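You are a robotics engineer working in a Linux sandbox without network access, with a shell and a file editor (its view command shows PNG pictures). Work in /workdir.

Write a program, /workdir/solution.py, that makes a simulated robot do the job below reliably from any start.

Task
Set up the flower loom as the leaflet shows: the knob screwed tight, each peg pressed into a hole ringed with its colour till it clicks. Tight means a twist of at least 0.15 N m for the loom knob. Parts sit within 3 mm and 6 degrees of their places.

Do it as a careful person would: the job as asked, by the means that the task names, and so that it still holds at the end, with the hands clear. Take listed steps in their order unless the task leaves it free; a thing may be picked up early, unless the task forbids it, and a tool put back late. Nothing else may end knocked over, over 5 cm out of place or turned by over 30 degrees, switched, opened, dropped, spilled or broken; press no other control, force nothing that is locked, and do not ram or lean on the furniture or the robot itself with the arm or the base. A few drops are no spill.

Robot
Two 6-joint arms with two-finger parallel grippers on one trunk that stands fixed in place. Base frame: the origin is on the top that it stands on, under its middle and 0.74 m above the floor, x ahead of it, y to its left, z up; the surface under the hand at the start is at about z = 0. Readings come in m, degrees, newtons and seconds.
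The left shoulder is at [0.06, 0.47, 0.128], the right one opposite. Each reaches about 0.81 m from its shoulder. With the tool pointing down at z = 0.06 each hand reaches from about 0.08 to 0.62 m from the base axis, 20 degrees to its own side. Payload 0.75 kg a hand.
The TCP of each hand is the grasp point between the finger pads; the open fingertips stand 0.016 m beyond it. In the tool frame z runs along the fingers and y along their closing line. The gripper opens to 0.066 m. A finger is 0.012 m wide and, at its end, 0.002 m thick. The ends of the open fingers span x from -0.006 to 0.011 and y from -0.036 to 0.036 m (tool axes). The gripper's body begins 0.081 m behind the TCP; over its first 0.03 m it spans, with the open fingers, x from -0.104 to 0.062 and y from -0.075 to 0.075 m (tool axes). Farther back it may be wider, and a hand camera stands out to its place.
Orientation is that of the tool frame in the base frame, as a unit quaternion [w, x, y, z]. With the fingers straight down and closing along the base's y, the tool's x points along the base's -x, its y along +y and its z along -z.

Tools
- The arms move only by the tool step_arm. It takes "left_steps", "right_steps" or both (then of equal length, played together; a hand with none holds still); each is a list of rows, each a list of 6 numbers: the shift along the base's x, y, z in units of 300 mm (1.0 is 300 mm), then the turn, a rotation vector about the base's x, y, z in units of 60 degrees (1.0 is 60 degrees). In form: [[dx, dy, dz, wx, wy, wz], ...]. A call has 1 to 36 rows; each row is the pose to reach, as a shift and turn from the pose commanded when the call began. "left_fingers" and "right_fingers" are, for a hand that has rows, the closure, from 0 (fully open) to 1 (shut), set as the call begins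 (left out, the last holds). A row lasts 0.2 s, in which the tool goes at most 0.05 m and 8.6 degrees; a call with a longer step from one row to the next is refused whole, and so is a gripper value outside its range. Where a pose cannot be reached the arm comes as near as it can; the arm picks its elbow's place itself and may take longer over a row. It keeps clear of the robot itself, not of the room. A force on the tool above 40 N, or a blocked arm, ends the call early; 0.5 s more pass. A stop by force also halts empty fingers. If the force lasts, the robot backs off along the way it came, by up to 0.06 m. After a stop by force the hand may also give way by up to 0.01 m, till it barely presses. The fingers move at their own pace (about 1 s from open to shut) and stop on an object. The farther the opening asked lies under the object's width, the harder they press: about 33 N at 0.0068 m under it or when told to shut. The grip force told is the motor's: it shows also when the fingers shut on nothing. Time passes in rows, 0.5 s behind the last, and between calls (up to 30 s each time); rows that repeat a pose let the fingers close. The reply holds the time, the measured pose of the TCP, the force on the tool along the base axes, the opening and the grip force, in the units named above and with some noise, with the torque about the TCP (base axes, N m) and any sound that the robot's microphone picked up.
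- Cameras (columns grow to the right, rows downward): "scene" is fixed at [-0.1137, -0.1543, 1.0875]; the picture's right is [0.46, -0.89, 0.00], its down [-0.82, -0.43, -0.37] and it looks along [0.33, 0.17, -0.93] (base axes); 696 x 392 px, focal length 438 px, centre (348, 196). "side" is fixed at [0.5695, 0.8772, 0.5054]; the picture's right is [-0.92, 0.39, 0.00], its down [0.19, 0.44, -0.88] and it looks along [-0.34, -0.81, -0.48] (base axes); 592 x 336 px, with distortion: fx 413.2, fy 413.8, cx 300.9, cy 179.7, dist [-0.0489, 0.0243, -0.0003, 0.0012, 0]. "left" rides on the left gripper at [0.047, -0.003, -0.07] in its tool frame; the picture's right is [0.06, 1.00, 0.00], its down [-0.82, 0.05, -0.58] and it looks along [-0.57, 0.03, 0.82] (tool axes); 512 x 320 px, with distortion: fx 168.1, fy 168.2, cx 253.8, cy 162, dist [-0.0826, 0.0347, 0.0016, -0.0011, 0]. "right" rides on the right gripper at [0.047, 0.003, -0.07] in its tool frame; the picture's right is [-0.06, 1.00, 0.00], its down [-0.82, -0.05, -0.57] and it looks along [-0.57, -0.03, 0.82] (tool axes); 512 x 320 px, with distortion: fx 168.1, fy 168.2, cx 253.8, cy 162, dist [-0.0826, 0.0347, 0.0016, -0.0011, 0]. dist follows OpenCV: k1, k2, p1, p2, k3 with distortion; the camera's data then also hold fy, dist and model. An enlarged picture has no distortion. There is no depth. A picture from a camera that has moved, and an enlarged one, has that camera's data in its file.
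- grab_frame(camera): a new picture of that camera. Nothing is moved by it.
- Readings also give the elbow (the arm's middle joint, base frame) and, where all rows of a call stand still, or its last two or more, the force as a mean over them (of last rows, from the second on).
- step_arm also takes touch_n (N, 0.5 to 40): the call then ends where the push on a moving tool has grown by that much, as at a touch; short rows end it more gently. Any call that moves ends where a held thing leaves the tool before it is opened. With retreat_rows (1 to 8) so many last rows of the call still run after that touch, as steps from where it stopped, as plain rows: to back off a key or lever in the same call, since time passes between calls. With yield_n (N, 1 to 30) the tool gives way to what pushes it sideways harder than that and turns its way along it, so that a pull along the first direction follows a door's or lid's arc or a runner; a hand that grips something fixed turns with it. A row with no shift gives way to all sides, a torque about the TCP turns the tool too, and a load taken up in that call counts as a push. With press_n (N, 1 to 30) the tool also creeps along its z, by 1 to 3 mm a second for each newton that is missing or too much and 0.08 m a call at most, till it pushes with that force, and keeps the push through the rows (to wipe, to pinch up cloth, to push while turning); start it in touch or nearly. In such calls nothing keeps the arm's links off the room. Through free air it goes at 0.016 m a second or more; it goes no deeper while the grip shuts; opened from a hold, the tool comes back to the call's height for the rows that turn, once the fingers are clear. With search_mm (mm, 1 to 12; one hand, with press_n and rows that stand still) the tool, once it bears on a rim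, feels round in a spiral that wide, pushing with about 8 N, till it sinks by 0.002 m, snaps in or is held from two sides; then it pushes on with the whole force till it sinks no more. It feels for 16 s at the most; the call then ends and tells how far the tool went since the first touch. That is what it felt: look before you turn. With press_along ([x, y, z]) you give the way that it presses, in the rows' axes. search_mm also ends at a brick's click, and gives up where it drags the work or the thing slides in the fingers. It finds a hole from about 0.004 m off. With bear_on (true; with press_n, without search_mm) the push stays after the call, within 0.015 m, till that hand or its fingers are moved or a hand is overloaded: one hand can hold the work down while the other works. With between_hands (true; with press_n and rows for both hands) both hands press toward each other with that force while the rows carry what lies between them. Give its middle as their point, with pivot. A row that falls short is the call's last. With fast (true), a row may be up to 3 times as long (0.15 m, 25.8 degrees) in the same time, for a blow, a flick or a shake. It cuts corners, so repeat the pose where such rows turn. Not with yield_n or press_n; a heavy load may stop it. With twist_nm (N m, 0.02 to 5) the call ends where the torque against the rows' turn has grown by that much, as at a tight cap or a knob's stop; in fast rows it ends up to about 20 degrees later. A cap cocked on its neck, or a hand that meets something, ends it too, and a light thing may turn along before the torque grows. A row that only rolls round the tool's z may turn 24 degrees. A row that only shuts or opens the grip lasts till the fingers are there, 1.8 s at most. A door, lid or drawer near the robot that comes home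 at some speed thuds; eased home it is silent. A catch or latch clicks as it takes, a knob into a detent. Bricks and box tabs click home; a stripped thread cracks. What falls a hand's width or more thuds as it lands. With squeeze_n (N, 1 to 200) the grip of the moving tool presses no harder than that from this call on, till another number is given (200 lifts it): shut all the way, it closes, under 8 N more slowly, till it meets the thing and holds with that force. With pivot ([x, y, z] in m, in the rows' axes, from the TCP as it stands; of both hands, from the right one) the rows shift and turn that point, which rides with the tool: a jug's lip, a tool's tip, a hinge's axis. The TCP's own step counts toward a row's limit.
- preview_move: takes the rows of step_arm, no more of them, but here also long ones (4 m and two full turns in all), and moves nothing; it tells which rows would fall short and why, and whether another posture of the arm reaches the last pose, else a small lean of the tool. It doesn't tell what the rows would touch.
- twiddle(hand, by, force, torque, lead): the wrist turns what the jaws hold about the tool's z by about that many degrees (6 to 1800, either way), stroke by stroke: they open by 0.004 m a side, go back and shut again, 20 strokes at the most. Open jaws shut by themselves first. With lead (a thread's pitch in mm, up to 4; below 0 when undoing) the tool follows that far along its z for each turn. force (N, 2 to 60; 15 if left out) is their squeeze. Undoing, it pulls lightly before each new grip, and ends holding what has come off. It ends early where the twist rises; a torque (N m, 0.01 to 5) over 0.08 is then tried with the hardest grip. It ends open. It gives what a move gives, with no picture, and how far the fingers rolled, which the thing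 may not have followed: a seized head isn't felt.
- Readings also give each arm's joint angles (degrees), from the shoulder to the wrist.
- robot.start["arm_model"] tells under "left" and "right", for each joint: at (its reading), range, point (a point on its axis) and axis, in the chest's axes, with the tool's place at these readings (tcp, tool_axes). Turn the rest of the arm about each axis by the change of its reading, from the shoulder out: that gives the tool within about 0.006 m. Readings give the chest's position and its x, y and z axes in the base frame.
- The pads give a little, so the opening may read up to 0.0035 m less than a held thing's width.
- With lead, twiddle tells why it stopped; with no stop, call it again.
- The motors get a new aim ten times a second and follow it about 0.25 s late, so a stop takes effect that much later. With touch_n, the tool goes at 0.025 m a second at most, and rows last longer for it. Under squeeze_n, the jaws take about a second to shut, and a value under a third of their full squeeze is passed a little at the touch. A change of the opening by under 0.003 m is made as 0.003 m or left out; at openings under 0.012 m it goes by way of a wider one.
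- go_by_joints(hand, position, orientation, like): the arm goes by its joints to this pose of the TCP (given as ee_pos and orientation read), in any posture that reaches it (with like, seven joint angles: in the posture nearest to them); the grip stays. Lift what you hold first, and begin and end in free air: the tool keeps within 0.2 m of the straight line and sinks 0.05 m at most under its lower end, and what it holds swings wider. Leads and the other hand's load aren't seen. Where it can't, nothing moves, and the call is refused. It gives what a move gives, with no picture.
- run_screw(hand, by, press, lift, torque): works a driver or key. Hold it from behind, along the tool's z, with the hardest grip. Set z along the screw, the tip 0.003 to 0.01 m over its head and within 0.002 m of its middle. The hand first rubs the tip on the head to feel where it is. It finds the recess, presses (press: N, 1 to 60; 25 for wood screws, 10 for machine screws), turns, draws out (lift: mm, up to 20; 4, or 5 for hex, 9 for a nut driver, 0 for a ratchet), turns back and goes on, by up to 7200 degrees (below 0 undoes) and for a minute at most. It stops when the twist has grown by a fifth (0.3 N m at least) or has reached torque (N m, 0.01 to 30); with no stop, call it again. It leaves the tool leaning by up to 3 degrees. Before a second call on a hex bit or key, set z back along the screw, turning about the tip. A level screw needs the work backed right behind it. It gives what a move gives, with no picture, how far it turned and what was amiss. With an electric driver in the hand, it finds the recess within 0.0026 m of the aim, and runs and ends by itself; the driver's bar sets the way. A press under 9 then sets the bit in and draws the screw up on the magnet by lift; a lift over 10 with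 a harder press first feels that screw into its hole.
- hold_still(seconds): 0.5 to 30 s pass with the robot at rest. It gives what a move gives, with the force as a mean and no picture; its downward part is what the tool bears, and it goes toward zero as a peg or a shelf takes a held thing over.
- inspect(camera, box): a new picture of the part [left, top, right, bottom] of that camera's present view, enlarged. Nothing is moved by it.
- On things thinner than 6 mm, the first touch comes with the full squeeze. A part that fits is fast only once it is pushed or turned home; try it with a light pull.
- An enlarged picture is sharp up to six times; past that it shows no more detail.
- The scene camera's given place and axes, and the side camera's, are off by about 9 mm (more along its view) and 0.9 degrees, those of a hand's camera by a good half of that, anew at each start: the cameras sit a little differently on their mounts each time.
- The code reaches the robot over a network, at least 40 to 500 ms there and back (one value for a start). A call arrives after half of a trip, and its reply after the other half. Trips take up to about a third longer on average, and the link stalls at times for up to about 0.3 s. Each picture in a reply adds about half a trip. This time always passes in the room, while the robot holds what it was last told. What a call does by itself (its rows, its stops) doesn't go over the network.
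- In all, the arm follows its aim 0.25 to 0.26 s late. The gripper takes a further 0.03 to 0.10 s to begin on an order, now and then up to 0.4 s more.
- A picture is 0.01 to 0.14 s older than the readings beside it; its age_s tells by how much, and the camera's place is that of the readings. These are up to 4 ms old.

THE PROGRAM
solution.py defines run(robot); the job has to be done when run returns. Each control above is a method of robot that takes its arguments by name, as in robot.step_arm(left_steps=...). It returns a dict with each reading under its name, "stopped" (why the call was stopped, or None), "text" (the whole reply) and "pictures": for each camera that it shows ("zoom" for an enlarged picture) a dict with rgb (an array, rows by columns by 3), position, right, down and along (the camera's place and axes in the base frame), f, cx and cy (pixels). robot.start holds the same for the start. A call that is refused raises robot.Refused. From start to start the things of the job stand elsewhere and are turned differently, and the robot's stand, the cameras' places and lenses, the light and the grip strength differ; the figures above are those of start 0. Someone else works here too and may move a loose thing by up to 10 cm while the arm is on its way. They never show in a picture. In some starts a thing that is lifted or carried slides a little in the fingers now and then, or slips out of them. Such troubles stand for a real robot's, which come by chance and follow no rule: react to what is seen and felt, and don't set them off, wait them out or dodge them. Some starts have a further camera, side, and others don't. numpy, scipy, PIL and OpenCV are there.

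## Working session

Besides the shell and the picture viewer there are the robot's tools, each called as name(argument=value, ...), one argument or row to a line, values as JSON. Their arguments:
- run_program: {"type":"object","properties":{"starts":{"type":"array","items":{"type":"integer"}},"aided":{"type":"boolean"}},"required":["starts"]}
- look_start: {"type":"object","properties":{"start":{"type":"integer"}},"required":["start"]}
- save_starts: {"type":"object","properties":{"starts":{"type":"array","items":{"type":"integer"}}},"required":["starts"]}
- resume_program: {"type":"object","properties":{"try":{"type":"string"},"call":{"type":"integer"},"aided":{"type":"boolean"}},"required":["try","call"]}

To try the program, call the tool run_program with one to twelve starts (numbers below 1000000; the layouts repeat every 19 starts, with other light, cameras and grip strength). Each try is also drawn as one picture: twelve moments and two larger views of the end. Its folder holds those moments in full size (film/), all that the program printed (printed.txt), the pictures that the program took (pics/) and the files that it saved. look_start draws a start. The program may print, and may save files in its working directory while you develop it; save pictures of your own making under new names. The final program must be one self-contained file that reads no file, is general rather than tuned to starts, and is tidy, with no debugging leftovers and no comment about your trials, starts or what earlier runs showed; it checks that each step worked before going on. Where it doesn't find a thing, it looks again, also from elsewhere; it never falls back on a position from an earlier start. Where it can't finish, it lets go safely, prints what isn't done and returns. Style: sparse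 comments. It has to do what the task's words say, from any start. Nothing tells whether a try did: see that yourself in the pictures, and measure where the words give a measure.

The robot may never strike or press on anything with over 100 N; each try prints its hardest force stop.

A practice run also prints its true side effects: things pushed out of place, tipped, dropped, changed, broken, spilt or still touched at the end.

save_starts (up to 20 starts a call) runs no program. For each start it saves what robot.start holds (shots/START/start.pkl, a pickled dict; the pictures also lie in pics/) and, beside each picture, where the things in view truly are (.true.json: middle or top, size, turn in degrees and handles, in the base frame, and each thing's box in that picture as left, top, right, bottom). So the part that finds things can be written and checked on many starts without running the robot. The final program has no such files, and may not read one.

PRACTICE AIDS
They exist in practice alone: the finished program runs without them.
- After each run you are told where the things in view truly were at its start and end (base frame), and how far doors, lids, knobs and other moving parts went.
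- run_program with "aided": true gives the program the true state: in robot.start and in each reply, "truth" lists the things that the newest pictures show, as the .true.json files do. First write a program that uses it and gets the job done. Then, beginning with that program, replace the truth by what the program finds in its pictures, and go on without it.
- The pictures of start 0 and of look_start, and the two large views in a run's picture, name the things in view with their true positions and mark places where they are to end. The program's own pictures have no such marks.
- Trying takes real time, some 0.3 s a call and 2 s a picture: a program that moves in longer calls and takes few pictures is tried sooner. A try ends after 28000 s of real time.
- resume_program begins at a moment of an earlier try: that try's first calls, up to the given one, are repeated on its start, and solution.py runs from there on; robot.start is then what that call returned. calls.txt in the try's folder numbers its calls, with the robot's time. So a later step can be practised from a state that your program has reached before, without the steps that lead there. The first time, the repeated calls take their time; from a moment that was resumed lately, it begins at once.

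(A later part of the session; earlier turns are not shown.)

View /workdir/v/a.png

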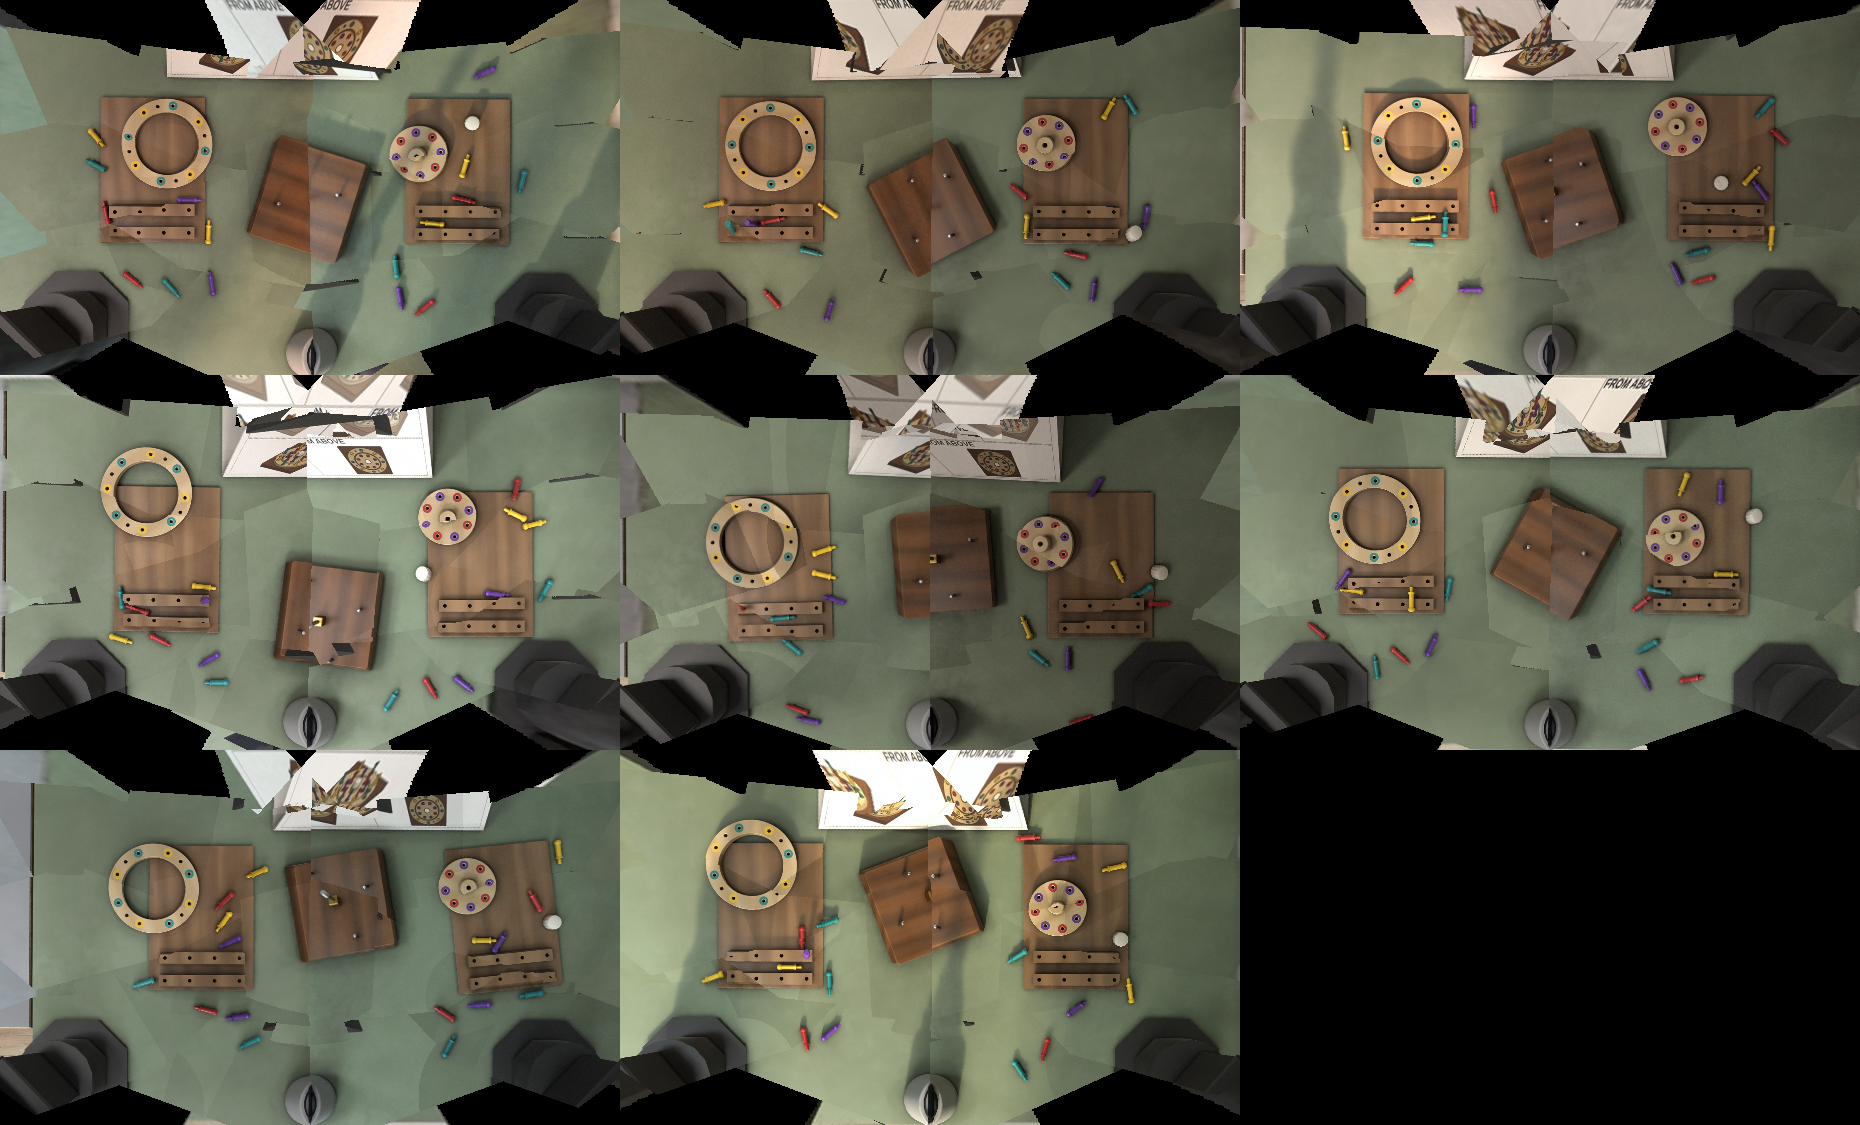

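```bash
cd /workdir; ls; ls src dev runs; wc -l src/*.py; cat build.sh; cat src/a_base.py src/b_view.py
```

```text
build.sh
dev
mont.py
pics
runs
shots
solution.py
src
start0
v
dev:
__pycache__
cal0.pkl
cal0.py
cal1.py
dbg.py
e1.py
e2.py
e3.py
e4.py
e5.py
fake.py
fr1.py
geo1.py
geo2.py
k0.py
l5.py
m1.py
m2.py
m3.py
m4.py
m5.py
off.py
ortho.py
p2.py
p4.py
t1.py
t2.py

runs:
002_start0
003_start0
004_start0
004_start4
004_start9
005_start0
006_start0
007_start0
008_start0
008_start1
009_start0
010_start3
011_start3
012_start3
013_start0
013_start1
013_start15
013_start2
013_start3
013_start4
013_start5
013_start8

src:
a_base.py
b_view.py
c_parts.py
d_arm.py
e_room.py
f_calib.py
h_job.py
  122 src/a_base.py
  101 src/b_view.py
  113 src/c_parts.py
  278 src/d_arm.py
   83 src/e_room.py
   48 src/f_calib.py
  105 src/h_job.py
  850 total
#!/bin/bash
# build.sh [dev files...]
cd /workdir; cat src/*.py > solution.py
for f in "$@"; do cat dev/$f.py >> solution.py; done
python3 -c "import ast;ast.parse(open('solution.py').read())"; wc -l solution.py
"""Assembles the flower loom: ring, disc and knob, then the pegs colour by colour."""
import itertools

import cv2
import numpy as np
from scipy import ndimage
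from scipy.optimize import least_squares
from scipy.spatial.distance import cdist

MM = 1e-3
DEG = np.pi / 180
UP = np.array([0., 0., 1.])
DOWN = np.diag([-1., 1., -1.])


class Failed(Exception):
    pass


# ---------------------------------------------------------------- geometry

def unit(v):
    return np.asarray(v, float) / np.linalg.norm(v)


def rot(v):
    return cv2.Rodrigues(np.asarray(v, float))[0]


def rotvec(R):
    return cv2.Rodrigues(np.ascontiguousarray(R[:3, :3], float))[0].ravel()


def pose(R=np.eye(3), p=(0, 0, 0)):
    T = np.eye(4)
    T[:3, :3], T[:3, 3] = R, p
    return T


def flat(x, y, z, yaw):
    return pose(rot(UP * yaw), (x, y, z))


def inv(T):
    return pose(T[:3, :3].T, -T[:3, :3].T @ T[:3, 3])


def apply(T, points):
    return np.asarray(points) @ T[:3, :3].T + T[:3, 3]


def shifted(T, d):
    return pose(T[:3, :3], T[:3, 3] + d)


def nudged(T, x):
    return pose(rot(x[3:6]) @ T[:3, :3], T[:3, 3] + x[:3])


def difference(A, B):
    return np.r_[A[:3, 3] - B[:3, 3], rotvec(A[:3, :3] @ B[:3, :3].T)]


def axes(x, z):
    z = unit(z)
    y = unit(np.cross(z, x))
    return np.c_[np.cross(y, z), y, z]


def yaw_of(T):
    return np.arctan2(T[1, 0], T[0, 0])


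def tilt_of(T):
    return np.arccos(np.clip(T[2, 2], -1, 1))


def wrap(angle, period=2 * np.pi):
    return (angle + period / 2) % period - period / 2


def polar(radius, angles, z=0.):
    angles = np.asarray(angles, float)
    return np.stack([radius * np.cos(angles), radius * np.sin(angles), np.full_like(angles, z)], -1)


def dist(a, b):
    return np.linalg.norm(np.asarray(a) - b, axis=-1)


def quaternion_matrix(q):
    w, x, y, z = unit(q)
    return np.array([[1 - 2 * (y * y + z * z), 2 * (x * y - w * z), 2 * (x * z + w * y)],
                     [2 * (x * y + w * z), 1 - 2 * (x * x + z * z), 2 * (y * z - w * x)],
                     [2 * (x * z - w * y), 2 * (y * z + w * x), 1 - 2 * (x * x + y * y)]])



def quaternion(R):
    v = rotvec(R)
    angle = np.linalg.norm(v)
    return np.r_[np.cos(angle / 2), v * np.sinc(angle / (2 * np.pi)) / 2]


def solve(misses, x, scales, rounds=25):
    """Damped least squares; `scales` are sizes of comparable weight for the unknowns."""
    r, damping = misses(x), 1e-3
    for _ in range(rounds):
        J = np.array([(misses(x + d * .02) - r) / .02 for d in np.diag(scales)]).T
        H = J.T @ J
        for _ in range(6):
            step = -np.linalg.solve(H + damping * np.diag(np.diag(H) + 1e-6), J.T @ r)
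            trial = misses(x + step * scales)
            if trial @ trial < r @ r:
                break
            damping *= 8
        else:
            break
        x, r, damping = x + step * scales, trial, damping / 4
        if np.abs(step).max() < .02:
            break
    return x, r @ r

# ---------------------------------------------------------------- pictures

def camera_pose(picture):
    return pose(axes(picture['right'], picture['along']), picture['position'])


class View:
    """An undistorted picture with the pose of its camera."""

    def __init__(self, picture, T, arm=None, q=None):
        self.rgb, self.f, self.T, self.arm, self.q = picture['rgb'], picture['f'], T, arm, q
        self.centre = np.array([picture['cx'], picture['cy']])
        self.size = np.array(self.rgb.shape[1::-1])
        self._scores = None
        self.hidden = np.zeros(self.rgb.shape[:2], np.uint8)

    def project(self, points):
        c = apply(inv(self.T), points)
        return c[..., :2] / np.maximum(c[..., 2:], 1e-3) * self.f + self.centre

    def shows(self, points, margin=0):
        px = self.project(points)
        return ((px >= margin) & (px <= self.size - 1 - margin)).all(-1)

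    def rays(self, px):
        n = (np.asarray(px, float) - self.centre) / self.f
        d = np.concatenate([n, np.ones_like(n[..., :1])], -1) @ self.T[:3, :3].T
        return d / np.linalg.norm(d, axis=-1, keepdims=True)

    def on_plane(self, px, z):
        d = self.rays(px)
        return self.T[:3, 3] + d * (z - self.T[2, 3]) / np.minimum(d[..., 2:], -1e-3)

    def scale(self, point):
        """Pixels per metre at a point."""
        return self.f / max(apply(inv(self.T), point)[2], 1e-3)

    def score(self, colour):
        """Above 1 where a pixel has that colour, whatever its brightness."""
        if self._scores is None:
            smooth = cv2.GaussianBlur(self.rgb.astype(np.float32), (0, 0), .7)
            log = np.log(smooth + 4)
            u, v = log[..., 0] - log[..., 1], log[..., 2] - log[..., 1]
            light = smooth.max(-1)
            lit = np.clip(light / 30, 0, 1)
            self._scores = dict(
                purple=np.minimum(v / .25, (u + .1) / .1) * lit, red=(u + .6 * v) / .5 * lit,
                teal=-u / .4 * lit, yellow=(-v - .7 * np.maximum(u, 0)) / .55 * lit,
                wood=u / .1, u=u, v=v, light=light)
        return self._scores[colour]

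    def sample(self, image, px):
        return ndimage.map_coordinates(image, [px[..., 1], px[..., 0]], order=1, mode='nearest')

    def mask(self, colour):
        return (self.score(colour) > 1).astype(np.uint8)

    def edge(self, mask, count=120):
        """Points on the edge of a mask, where the picture is half way between the colours on both sides."""
        contours, _ = cv2.findContours(mask, cv2.RETR_EXTERNAL, cv2.CHAIN_APPROX_NONE)
        px = np.vstack([c[:, 0] for c in contours] + [np.zeros((0, 2))])
        px = px[((px > 3) & (px < self.size - 4)).all(1) & (self.sample(self.hidden, px) < .5)]
        px = px[np.linspace(0, len(px) - 1, min(count, len(px))).astype(int)]
        soft = cv2.GaussianBlur(mask.astype(np.float32), (0, 0), 2)
        inward = np.stack([self.sample(cv2.Sobel(soft, cv2.CV_32F, *d), px) for d in ((1, 0), (0, 1))], -1)
        inward /= dist(inward, 0)[:, None] + 1e-9
        steps = np.linspace(-3, 3, 13)[:, None]
        for _ in range(2):
            across = px[:, None] - inward[:, None] * steps
            colours = np.stack([self.sample(self.rgb[..., k].astype(np.float32), across) for k in range(3)], -1)
            colours -= colours[:, -2:].mean(1, keepdims=True)
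            contrast = colours[:, :2].mean(1)
            share = np.einsum('nkc,nc->nk', colours, contrast) / (dist(contrast, 0)[:, None] ** 2 + 1)
            px = px - inward * (np.clip(share, -.2, 1.2).mean(1, keepdims=True) - .5) * 6.5
        return px[dist(contrast, 0) > 14]

    def outline(self, mask, count=120):
        return self.T[:3, 3], self.rays(self.edge(mask, count))

    def hull(self, points):
        mask = np.zeros(self.rgb.shape[:2], np.uint8)
        px = np.clip(self.project(points), -4000, 4000)
        cv2.fillConvexPoly(mask, cv2.convexHull(np.round(px).astype(np.int32)), 1)
        return mask

    def rims(self, colour):
        """Middles and diameters, in pixels, of the whole coloured rims round holes."""
        contours, tree = cv2.findContours(self.mask(colour), cv2.RETR_CCOMP, cv2.CHAIN_APPROX_NONE)
        found = []
        for i, contour in enumerate(contours):
            px = contour[:, 0]
            if tree[0, i, 3] >= 0 or tree[0, i, 2] < 0 or len(px) < 16:
                continue
            if px.min() < 1 or (px > self.size - 2).any():
                continue
            middle, (minor, major), _ = cv2.fitEllipse(contour)
            if minor > .35 * major and abs(cv2.contourArea(contour) / (np.pi * minor * major / 4) - 1) < .035:
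                found.append((*middle, major))
        return np.array(found).reshape(-1, 3)
```

```bash
cd /workdir; cat src/c_parts.py src/d_arm.py
```

```text
# ---------------------------------------------------------------- the parts

RIM = 8.6 * MM


class Wheel:
    """The ring or the disc. Its frame lies in its top face, with x through a hole of the first colour."""

    def __init__(self, name, colours, circle, radius):
        self.name, self.colours, self.circle, self.radius = name, colours, circle, radius
        self.holes = polar(circle, np.arange(8) * np.pi / 4)

    def match(self, view, z, yaw=0.):
        """The wheel's pose, taken as level at height z, and its rims as (hole numbers, pixels)."""
        rims = np.array([(k, *r) for k, colour in enumerate(self.colours) for r in view.rims(colour)]).reshape(-1, 4)
        places = view.on_plane(rims[:, 1:3], z)
        sizes = np.array([r[3] / view.scale(p) / (2 * RIM) for r, p in zip(rims, places)])
        keep = (sizes > .7) & (sizes < 1.8)
        kind, px, xy = rims[keep, 0].astype(int), rims[keep, 1:3], places[keep] @ [1, 1j, 0]
        model = self.holes @ [1, 1j, 0]
        best = (2, None, None)
        for i, j in itertools.combinations(range(len(xy)), 2):
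            for k in range(kind[j], 8, 2):
                if k == kind[i]:
                    continue
                turn = (xy[j] - xy[i]) / (model[k] - model[kind[i]])
                if abs(abs(turn) - 1) > .15:
                    continue
                gaps = np.abs(xy[:, None] - xy[i] - turn * (model - model[kind[i]]))
                gaps[kind[:, None] != np.arange(8) % 2] = 1
                misses = gaps.min(1) / (.15 * self.circle)
                quality = np.clip(1 - misses ** 2, 0, 1).sum()
                if quality > best[0] + 1e-6:
                    best = (quality, misses < 1, gaps.argmin(1))
        if best[0] < 2.5:
            return None
        xy, px, index = xy[best[1]], px[best[1]], best[2][best[1]]
        turn = np.angle(np.vdot(model[index] - model[index].mean(), xy - xy.mean()))
        middle = xy.mean() - np.exp(1j * turn) * model[index].mean()
        quarters = int(np.round(wrap(turn - yaw) / (np.pi / 2)))
        return flat(middle.real, middle.imag, z, turn - quarters * np.pi / 2), (index + 2 * quarters) % 8, px

    def misses(self, T, view, index, px):
        """How far, in mm, the rims were seen from where this pose puts them."""
        holes = apply(T, self.holes[index])
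        return ((view.project(holes) - px) / view.scale(holes.mean(0)) / MM).ravel()

    def fit(self, T, sightings, give):
        """The pose that suits the sightings (view, hole numbers, pixels) and stays within `give` of T."""
        misses = lambda x: np.concatenate([self.misses(nudged(T, x), *s) for s in sightings] + [.15 * x / give])
        result = least_squares(misses, np.zeros(6), x_scale=give, loss='soft_l1', f_scale=.3)
        return nudged(T, result.x), np.median(np.abs(result.fun[:-6]))


RING = Wheel('ring', ('teal', 'yellow'), 75 * MM, 88 * MM)
DISC = Wheel('disc', ('purple', 'red'), 43 * MM, 56 * MM)



class Solid:
    """A turned part, given by its outline (mm along z from the top, mm of radius)."""

    CELL, PAD = .2 * MM, 30 * MM

    def __init__(self, outline):
        self.outline = np.array(outline) * MM
        self.length, self.radius = self.outline.max(0)
        shape = np.round((self.outline.max(0) + [2 * self.PAD, self.PAD]) / self.CELL).astype(int)
        cells = np.moveaxis(np.indices(shape), 0, -1) * self.CELL - [self.PAD, 0]
        corners = np.vstack([[0, 0], self.outline, [self.length, 0]])
        self.depth = np.min([dist(cells, a + np.clip((cells - a) @ (b - a) / ((b - a) @ (b - a)), 0, 1)[..., None] * (b - a))
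                             for a, b in zip(corners, corners[1:])], 0)
        self.depth[cells[..., 1] < np.interp(cells[..., 0], *self.outline.T, left=-1, right=-1)] *= -1

    def middle(self, T):
        return T[:3, 3] + T[:3, 2] * self.length / 2

    def at(self, middle, axis):
        axis = unit(axis)
        return pose(axes(UP if abs(axis[2]) < .9 else [1, 0, 0], axis), middle - axis * self.length / 2)

    def gaps(self, T, eye, rays):
        """How far each ray passes from the surface; below 0 where it cuts the part."""
        eye, rays = apply(inv(T), eye), rays @ T[:3, :3]
        reach = np.hypot(self.length / 2, self.radius)
        t = rays @ (UP * self.length / 2 - eye)
        for span in (np.linspace(-reach, reach, 31), np.linspace(-reach, reach, 13) / 18):
            x, y, z = (eye[k] + (t[:, None] + span) * rays[:, k:k + 1] for k in range(3))
            depth = ndimage.map_coordinates(self.depth, [(z + self.PAD) / self.CELL, np.hypot(x, y) / self.CELL], order=1, mode='nearest')
            t = t + span[depth.argmin(1)]
        return depth.min(1)

    def fit(self, T, outlines, give=(20 * MM, 1.), coarse=True):
        """Moves the part till it touches the rays of the outlines, given as (eye, rays); returns pose and cost."""
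        middle = self.middle(T)
        hold = 1 / np.repeat(give, [3, 2])

        def posed(x):
            R = T[:3, :3] @ rot([x[3], x[4], 0])
            return pose(R, middle + x[:3] - R[:, 2] * self.length / 2)

        def misses(x, scale):
            gaps = np.concatenate([self.gaps(posed(x), eye, rays) for eye, rays in outlines]) / scale
            return np.r_[np.sign(gaps) * np.sqrt(np.log1p(gaps ** 2)) if scale > MM else gaps / np.hypot(1, gaps), x * hold]

        x = np.zeros(5)
        for scale in [3 * MM] * coarse + [.6 * MM]:
            x, cost = solve(lambda x: misses(x, scale), x, np.repeat([MM, .04], [3, 2]))
        return posed(x), cost / sum(len(rays) for _, rays in outlines)


PEG = Solid([(0, 3.9), (2.6, 5.9), (6.5, 5.9), (8.7, 4.4), (32.7, 4.4), (35.2, 6), (36.9, 6), (37, 2.9), (47, 2.9), (48, 1.8)])


# ---------------------------------------------------------------- arms

JOINTS = [0, 1, 3, 4, 5, 6]
OPEN = 66 * MM
TIP = np.array([3, 0, 15]) * MM


def hand_balls():
    """The shut hand as balls in the tool frame: place, radius and the side of the finger that each rides on."""
    balls = []
    for side, z in itertools.product((1, -1), np.r_[15:-9:-2, -13:-62:-7]):
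        r = 0 if z > -10 else 5
        low, high = np.interp(-z, [-15, 0, 20, 60], [-2.5, -7.5, -15, -28]), np.interp(-z, [-15, 0, 20, 60], [8.5, 11.5, 16.5, 28])
        inner, outer = .14 * (15 - z), 1.7 + .47 * (15 - z)
        for x in np.linspace(low + r, high - r, int((high - low) / (3 + r)) + 1):
            balls += [(x, side * y, z, r, side) for y in (inner + r, outer - r)]
    balls += [(x, y, -88, 20, 0) for x in (-12, 12) for y in range(-60, 61, 20)]
    balls += [(x, 0, z, 20, 0) for x in (28, 44) for z in (-88, -100)]
    balls += [(x, y, z, 20, 0) for x in (-40, -60, -80, -100) for y in (-6, 6) for z in (-106, -128)]
    balls += [(0, 0, z, 35, 0) for z in range(-125, -230, -25)]
    return np.array(balls) * [MM, MM, MM, MM, 1]


HAND = hand_balls()


def hand_at(T, opening):
    places = HAND[:, :3] + np.outer(HAND[:, 4], [0, opening / 2, 0])
    return np.c_[apply(T, places), HAND[:, 3]]


class Arm:
    """Poses and `q` are calibrated ones; `aim` is the command, in the motors' own angles."""

    STIFFNESS = np.array([43, 265, 227, 10.4, 37, 10.4])
    LIGHT = np.array([1, 0, 0, 1, 1, 1], bool)

    def __init__(self, robot, name):
        self.robot, self.name = robot, name
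        start, model = robot.start, robot.start['arm_model'][name]
        chest = np.array(start['chest position'])
        self.zero = np.radians(model['at'])[JOINTS]
        self.limits = np.radians(model['range'])[JOINTS]
        self.points = np.array(model['point'])[JOINTS] + chest
        self.axes = np.array([unit(model['axis'][j]) for j in JOINTS])
        x, _, z = model['tool_axes']
        self.home = pose(axes(x, z), model['tcp'] + chest)
        self.shoulder = self.points[1]
        self.side = np.sign(self.shoulder[1])
        self.lens = start['pictures'][name]
        self.given_mount = inv(self.home) @ camera_pose(self.lens)
        self.mount = self.given_mount.copy()
        self.offset = np.zeros(6)
        self.aim = self.zero.copy()
        self.slack = np.zeros(6)
        self.bias = np.zeros(6)
        self.load = np.zeros((0, 4))
        self.adrift = True
        self.read(start)

    def chain(self, q):
        T, points, spin = np.eye(4), [], []
        for p, a, angle in zip(self.points, self.axes, q - self.zero):
            points.append(T[:3, :3] @ p + T[:3, 3])
            spin.append(T[:3, :3] @ a)
            R = rot(a * angle)
            T = T @ pose(R, p - R @ p)
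        return T @ self.home, np.array(points), np.array(spin)

    def fk(self, q):
        return self.chain(q)[0]

    def jacobian(self, q):
        T, points, spin = self.chain(q)
        return T, np.vstack([np.cross(spin, T[:3, 3] - points).T, spin.T])

    def ik(self, T, margin=6 * DEG):
        """The posture with the elbow up and the wrist bent down, or None."""
        upper, fore = self.points[2] - self.shoulder, self.points[4] - self.points[2]
        a, b = dist(upper, 0), dist(fore, 0)
        wrist = T[:3, 3] - dist(self.home[:3, 3], self.points[4]) * T[:3, 2] - self.shoulder
        span = dist(wrist, 0)
        if not .1 < span < (a + b) * (1 - margin / 15):
            return None
        rise = np.arcsin(wrist[2] / span)
        high = rise + np.arccos((a * a + span * span - b * b) / (2 * a * span))
        low = rise - np.arccos((b * b + span * span - a * a) / (2 * b * span))
        bearing = np.arctan2(wrist[1], wrist[0])
        lift = np.arctan2(upper[2], upper[:2] @ unit(fore[:2])) - high
        forearm = rot(UP * bearing) @ rot([0, -low, 0])
        z, x = T[:3, 2] @ forearm, T[:3, 0] @ forearm
        roll, bend = np.arctan2(-z[1], -z[2]), np.arccos(np.clip(z[0], -1, 1))
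        x = x @ rot([-roll, 0, 0]) @ rot([0, bend, 0])
        q = np.array([bearing * self.axes[0, 2], self.zero[1] + lift, self.zero[2] + np.arcsin(fore[2] / b) - low - lift,
                      roll * self.axes[3] @ -unit(fore), bend, np.arctan2(x[1], -x[2]) * self.axes[5] @ self.home[:3, 2]])
        inside = (q > self.limits[:, 0] + margin) & (q < self.limits[:, 1] - margin)
        return q if inside.all() and bend > 3 * margin and abs(roll) < 130 * DEG else None

    def polished(self, q, T):
        F, J = self.jacobian(q)
        return q + np.linalg.solve(J, difference(T, F))

    def balls(self, q, opening=None):
        T, joints, _ = self.chain(q)
        links = np.vstack([np.linspace(joints[1], joints[2], 7), np.linspace(joints[2], joints[4], 7)])[2:]
        load = np.c_[apply(T, self.load[:, :3]), self.load[:, 3]]
        return np.vstack([hand_at(T, self.width if opening is None else opening), np.c_[links, [35 * MM] * len(links)], load])

    def refined(self, q, T):
        """Joint readings sharpened by a pose reading."""
        F, J = self.jacobian(q)
        weight = 1 / np.r_[[.12 * MM] * 3, [.06 * DEG] * 3]
        A = np.vstack([J * weight[:, None], np.eye(6) / (.06 * DEG)])
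        return q + np.linalg.lstsq(A, np.r_[difference(T, F) * weight, np.zeros(6)], rcond=None)[0]

    def read(self, reply):
        get = lambda key: reply[f'{self.name}_{key}']
        T = pose(quaternion_matrix(get('orientation')), get('ee_pos'))
        self.motors = self.refined(np.radians(get('joint angles'))[JOINTS], T)
        self.width, self.force = get('gripper_width'), np.array(get('ft_force'))
        self.reply = reply

    @property
    def q(self):
        return self.motors + self.offset

    @property
    def T(self):
        return self.fk(self.q)

    def stretch(self, q):
        return dist(self.chain(q)[1][4, :2], self.shoulder[:2])

    def sag(self, q):
        """Where the joints rest, beside their command, but for friction."""
        return np.array([0, 2.2 * self.stretch(q), .5, 0, 0, 0]) * DEG + self.bias

    def friction(self, q):
        return np.array([.11, .25 + self.stretch(q), .35, .15, .15, .15]) * DEG

    @property
    def goal(self):
        """The posture in which the present command should leave a free arm."""
        return self.aim + self.sag(self.aim) - self.slack + self.offset

    def trim(self):
        """Takes the present posture as that of the free arm."""
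        self.bias = self.bias + self.q - self.goal

    def anchor(self):
        """Rows are relative to the last command; this makes that command a known one."""
        self.bias = np.zeros(6)
        self.aim = self.motors - self.sag(self.motors)
        T = self.fk(self.aim)
        self.read(self.robot.go_by_joints(hand=self.name, position=T[:3, 3].tolist(), orientation=quaternion(T).tolist()))
        self.slack = np.clip(self.aim + self.sag(self.aim) - self.motors, -self.friction(self.aim), self.friction(self.aim))
        self.adrift = False

    def lose_track(self):
        self.aim, self.slack, self.adrift = self.motors - self.sag(self.motors), np.zeros(6), True

    def play(self, aims, opening=None, **options):
        if opening is not None:
            options[f'{self.name}_fingers'] = float(np.clip(1 - opening / OPEN, 0, 1))
        for k in range(0, len(aims), 36):
            part, before = aims[k:k + 36], self.fk(self.aim)
            rows = [(difference(self.fk(q), before) / np.repeat([.3, 60 * DEG], 3)).tolist() for q in part]
            self.read(self.robot.step_arm(**{f'{self.name}_steps': rows}, **options))
            if self.reply['stopped']:
                self.lose_track()
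                break
            band = self.friction(part[-1])
            for aim in part:
                self.aim, self.slack = aim, np.clip(self.slack + aim - self.aim, -band, band)
        return self.reply

    def follow(self, postures, speed=.2, rest=2, **options):
        """Runs through postures with a soft start and end, leading each joint by its friction."""
        path = np.array([self.goal, *postures])
        fine = np.concatenate([np.linspace(a, b, 6, endpoint=False) for a, b in zip(path, path[1:])] + [path[-1:]])
        poses = [self.fk(q) for q in fine]
        steps = np.array([difference(b, a) for a, b in zip(poses, poses[1:])])
        turn_rate = min(34, 10 + 150 * speed) * DEG
        seconds = np.maximum(dist(steps[:, :3], 0) / min(speed, .17), dist(steps[:, 3:], 0) / turn_rate)
        clock = np.r_[0, np.cumsum(np.maximum(seconds, np.abs(np.diff(fine, axis=0)).max(1) / (50 * DEG)) + 1e-9)]
        n = int(np.ceil(clock[-1] / .2))
        pace = np.ones(1) if n < 2 else np.r_[.5, np.ones(n - 1), .5]
        ticks = np.r_[0, np.cumsum(pace)] / pace.sum() * clock[-1]
        marks = np.array([np.interp(ticks, clock, column) for column in fine.T]).T - self.offset
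        aims, slack = [], self.slack
        for before, q in zip(marks, marks[1:]):
            band = self.friction(q)
            slack = np.clip(slack + (q - before) * band / (.12 * DEG), -band, band)
            aims.append(q - self.sag(q) + slack)
        return self.play(aims + aims[-1:] * rest, **options)

    def straight(self, T, q=None):
        start = self.fk(self.goal if q is None else q)
        d = difference(T, start)
        n = int(max(dist(d[:3], 0) / .012, dist(d[3:], 0) / (8 * DEG))) + 1
        poses = [nudged(start, d * k / n) for k in range(1, n + 1)]
        postures = [self.ik(P, margin=DEG) for P in poses]
        if any(q is None for q in postures):
            return None
        return [self.polished(q, P) for q, P in zip(postures, poses)]

    def line(self, T, speed=.1, **options):
        postures = self.straight(T)
        if postures is None:
            raise Failed(f'the {self.name} hand cannot reach {np.round(T[:3, 3], 3)}')
        return self.follow(postures, speed, **options)

    def miss(self, T, point=TIP):
        return apply(inv(T) @ self.T, point) - point

    def settle(self, T, across=.7 * MM, along=1.5 * MM, point=TIP, tries=6):
        """Corrects the pose in free air till a point of the tool is where it should be."""
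        for left in range(tries, -1, -1):
            self.trim()
            miss, turn = self.miss(T, point), difference(T, self.T)[3:]
            rough = abs(miss[2]) > along or dist(turn, 0) > 1.5 * DEG
            good = not rough and dist(miss[:2], 0) < across * (1 + .08 * (tries - left))
            if good or not left:
                return good
            F, J = self.jacobian(self.q)
            J[:3] = T[:3, :3].T @ (J[:3] + np.cross(J[3:].T, F[:3, :3] @ point).T)
            weigh = 1 / np.array([.15 * MM, .15 * MM, .3 * MM if rough else 5 * MM, *[.5 * DEG] * 3])
            A = np.vstack([J * weigh[:, None], np.diag(np.where(self.LIGHT, 1, 1 if rough else 500) / DEG)])
            step = np.linalg.lstsq(A, np.r_[np.r_[-miss, turn] * weigh, np.zeros(6)], rcond=None)[0]
            step *= (np.abs(step) * dist(J[:3].T, 0) > .2 * MM) | (np.abs(step) > .3 * DEG)
            # A joint that sticks cannot make a small step; it has to come from farther off.
            band, way = self.friction(self.q), np.sign(step)
            aim = self.aim + step * (1 if rough else .8) + np.abs(way) * (way * band - self.slack)
            back = way * self.LIGHT * np.array([.5, 0, 0, .9, .8, .9]) * DEG * (np.abs(step) < .8 * DEG)
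            self.play([aim - back * k for k in (1, 1, .5, .2, 0, 0)])

    def lean(self, q, force, rest=2):
        """Commands the posture q with so much more as makes the soft joints push with that force."""
        F, J = self.jacobian(q)
        torque = J.T @ np.r_[force, np.cross(F[:3, :3] @ TIP, force)]
        return self.follow([q + torque / self.STIFFNESS], .03, rest)

    def fingers(self, opening, **options):
        rows = 2 + int(5 * abs(opening - self.width) / OPEN)
        return self.play([self.aim] * rows, opening, **options)

    def viewpoint(self, target, R, distance, ahead=12 * DEG):
        """The pose with orientation R from which the target shows clear of the fingers."""
        return pose(R, target - R @ (np.array([-np.sin(ahead), 0, np.cos(ahead)]) * distance + self.mount[:3, 3]))

    def look(self, point=None, radius=None, box=None):
        """An enlarged picture of a ball of that radius, of a box, or the whole view."""
        size = np.array(self.lens['rgb'].shape[1::-1], float)
        middle, half = size / 2, size / 2
        if point is not None:
            c = apply(inv(self.T @ self.mount), point)
            depth = max(c[2], .02)
            n = c[:2] / depth
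            k1, k2 = self.lens.get('dist', [0, 0])[:2]
            middle = n * (1 + k1 * (n @ n) + k2 * (n @ n) ** 2) * self.lens['f'] + [self.lens['cx'], self.lens['cy']]
            half = size / size[1] * np.clip(radius / depth * self.lens['f'] * (1 + n @ n / 2), size[1] / 12, size[1] / 2)
            middle = np.clip(middle, half, size - half)
        box = np.r_[middle - half, middle + half] if box is None else np.tile(size, 2) * box
        picture = self.robot.inspect(camera=self.name, box=np.round(box).astype(int).tolist())['pictures']['zoom']
        self.motors = self.refined(self.motors, camera_pose(picture) @ inv(self.given_mount))
        view = View(picture, self.T @ self.mount, self, self.motors.copy())
        fingers = hand_at(self.T, self.width)[:, :3]
        for side in (1, -1):
            view.hidden |= view.hull(fingers[(HAND[:, 4] == side) & (HAND[:, 2] > -45 * MM)])
        grow = int(1.6 * MM * view.scale(self.T[:3, 3])) | 1
        view.hidden = cv2.dilate(view.hidden, np.ones((grow, grow)))
        return view

    def placed(self, view):
        view.T = self.fk(view.q + self.offset) @ self.mount
        return view
```

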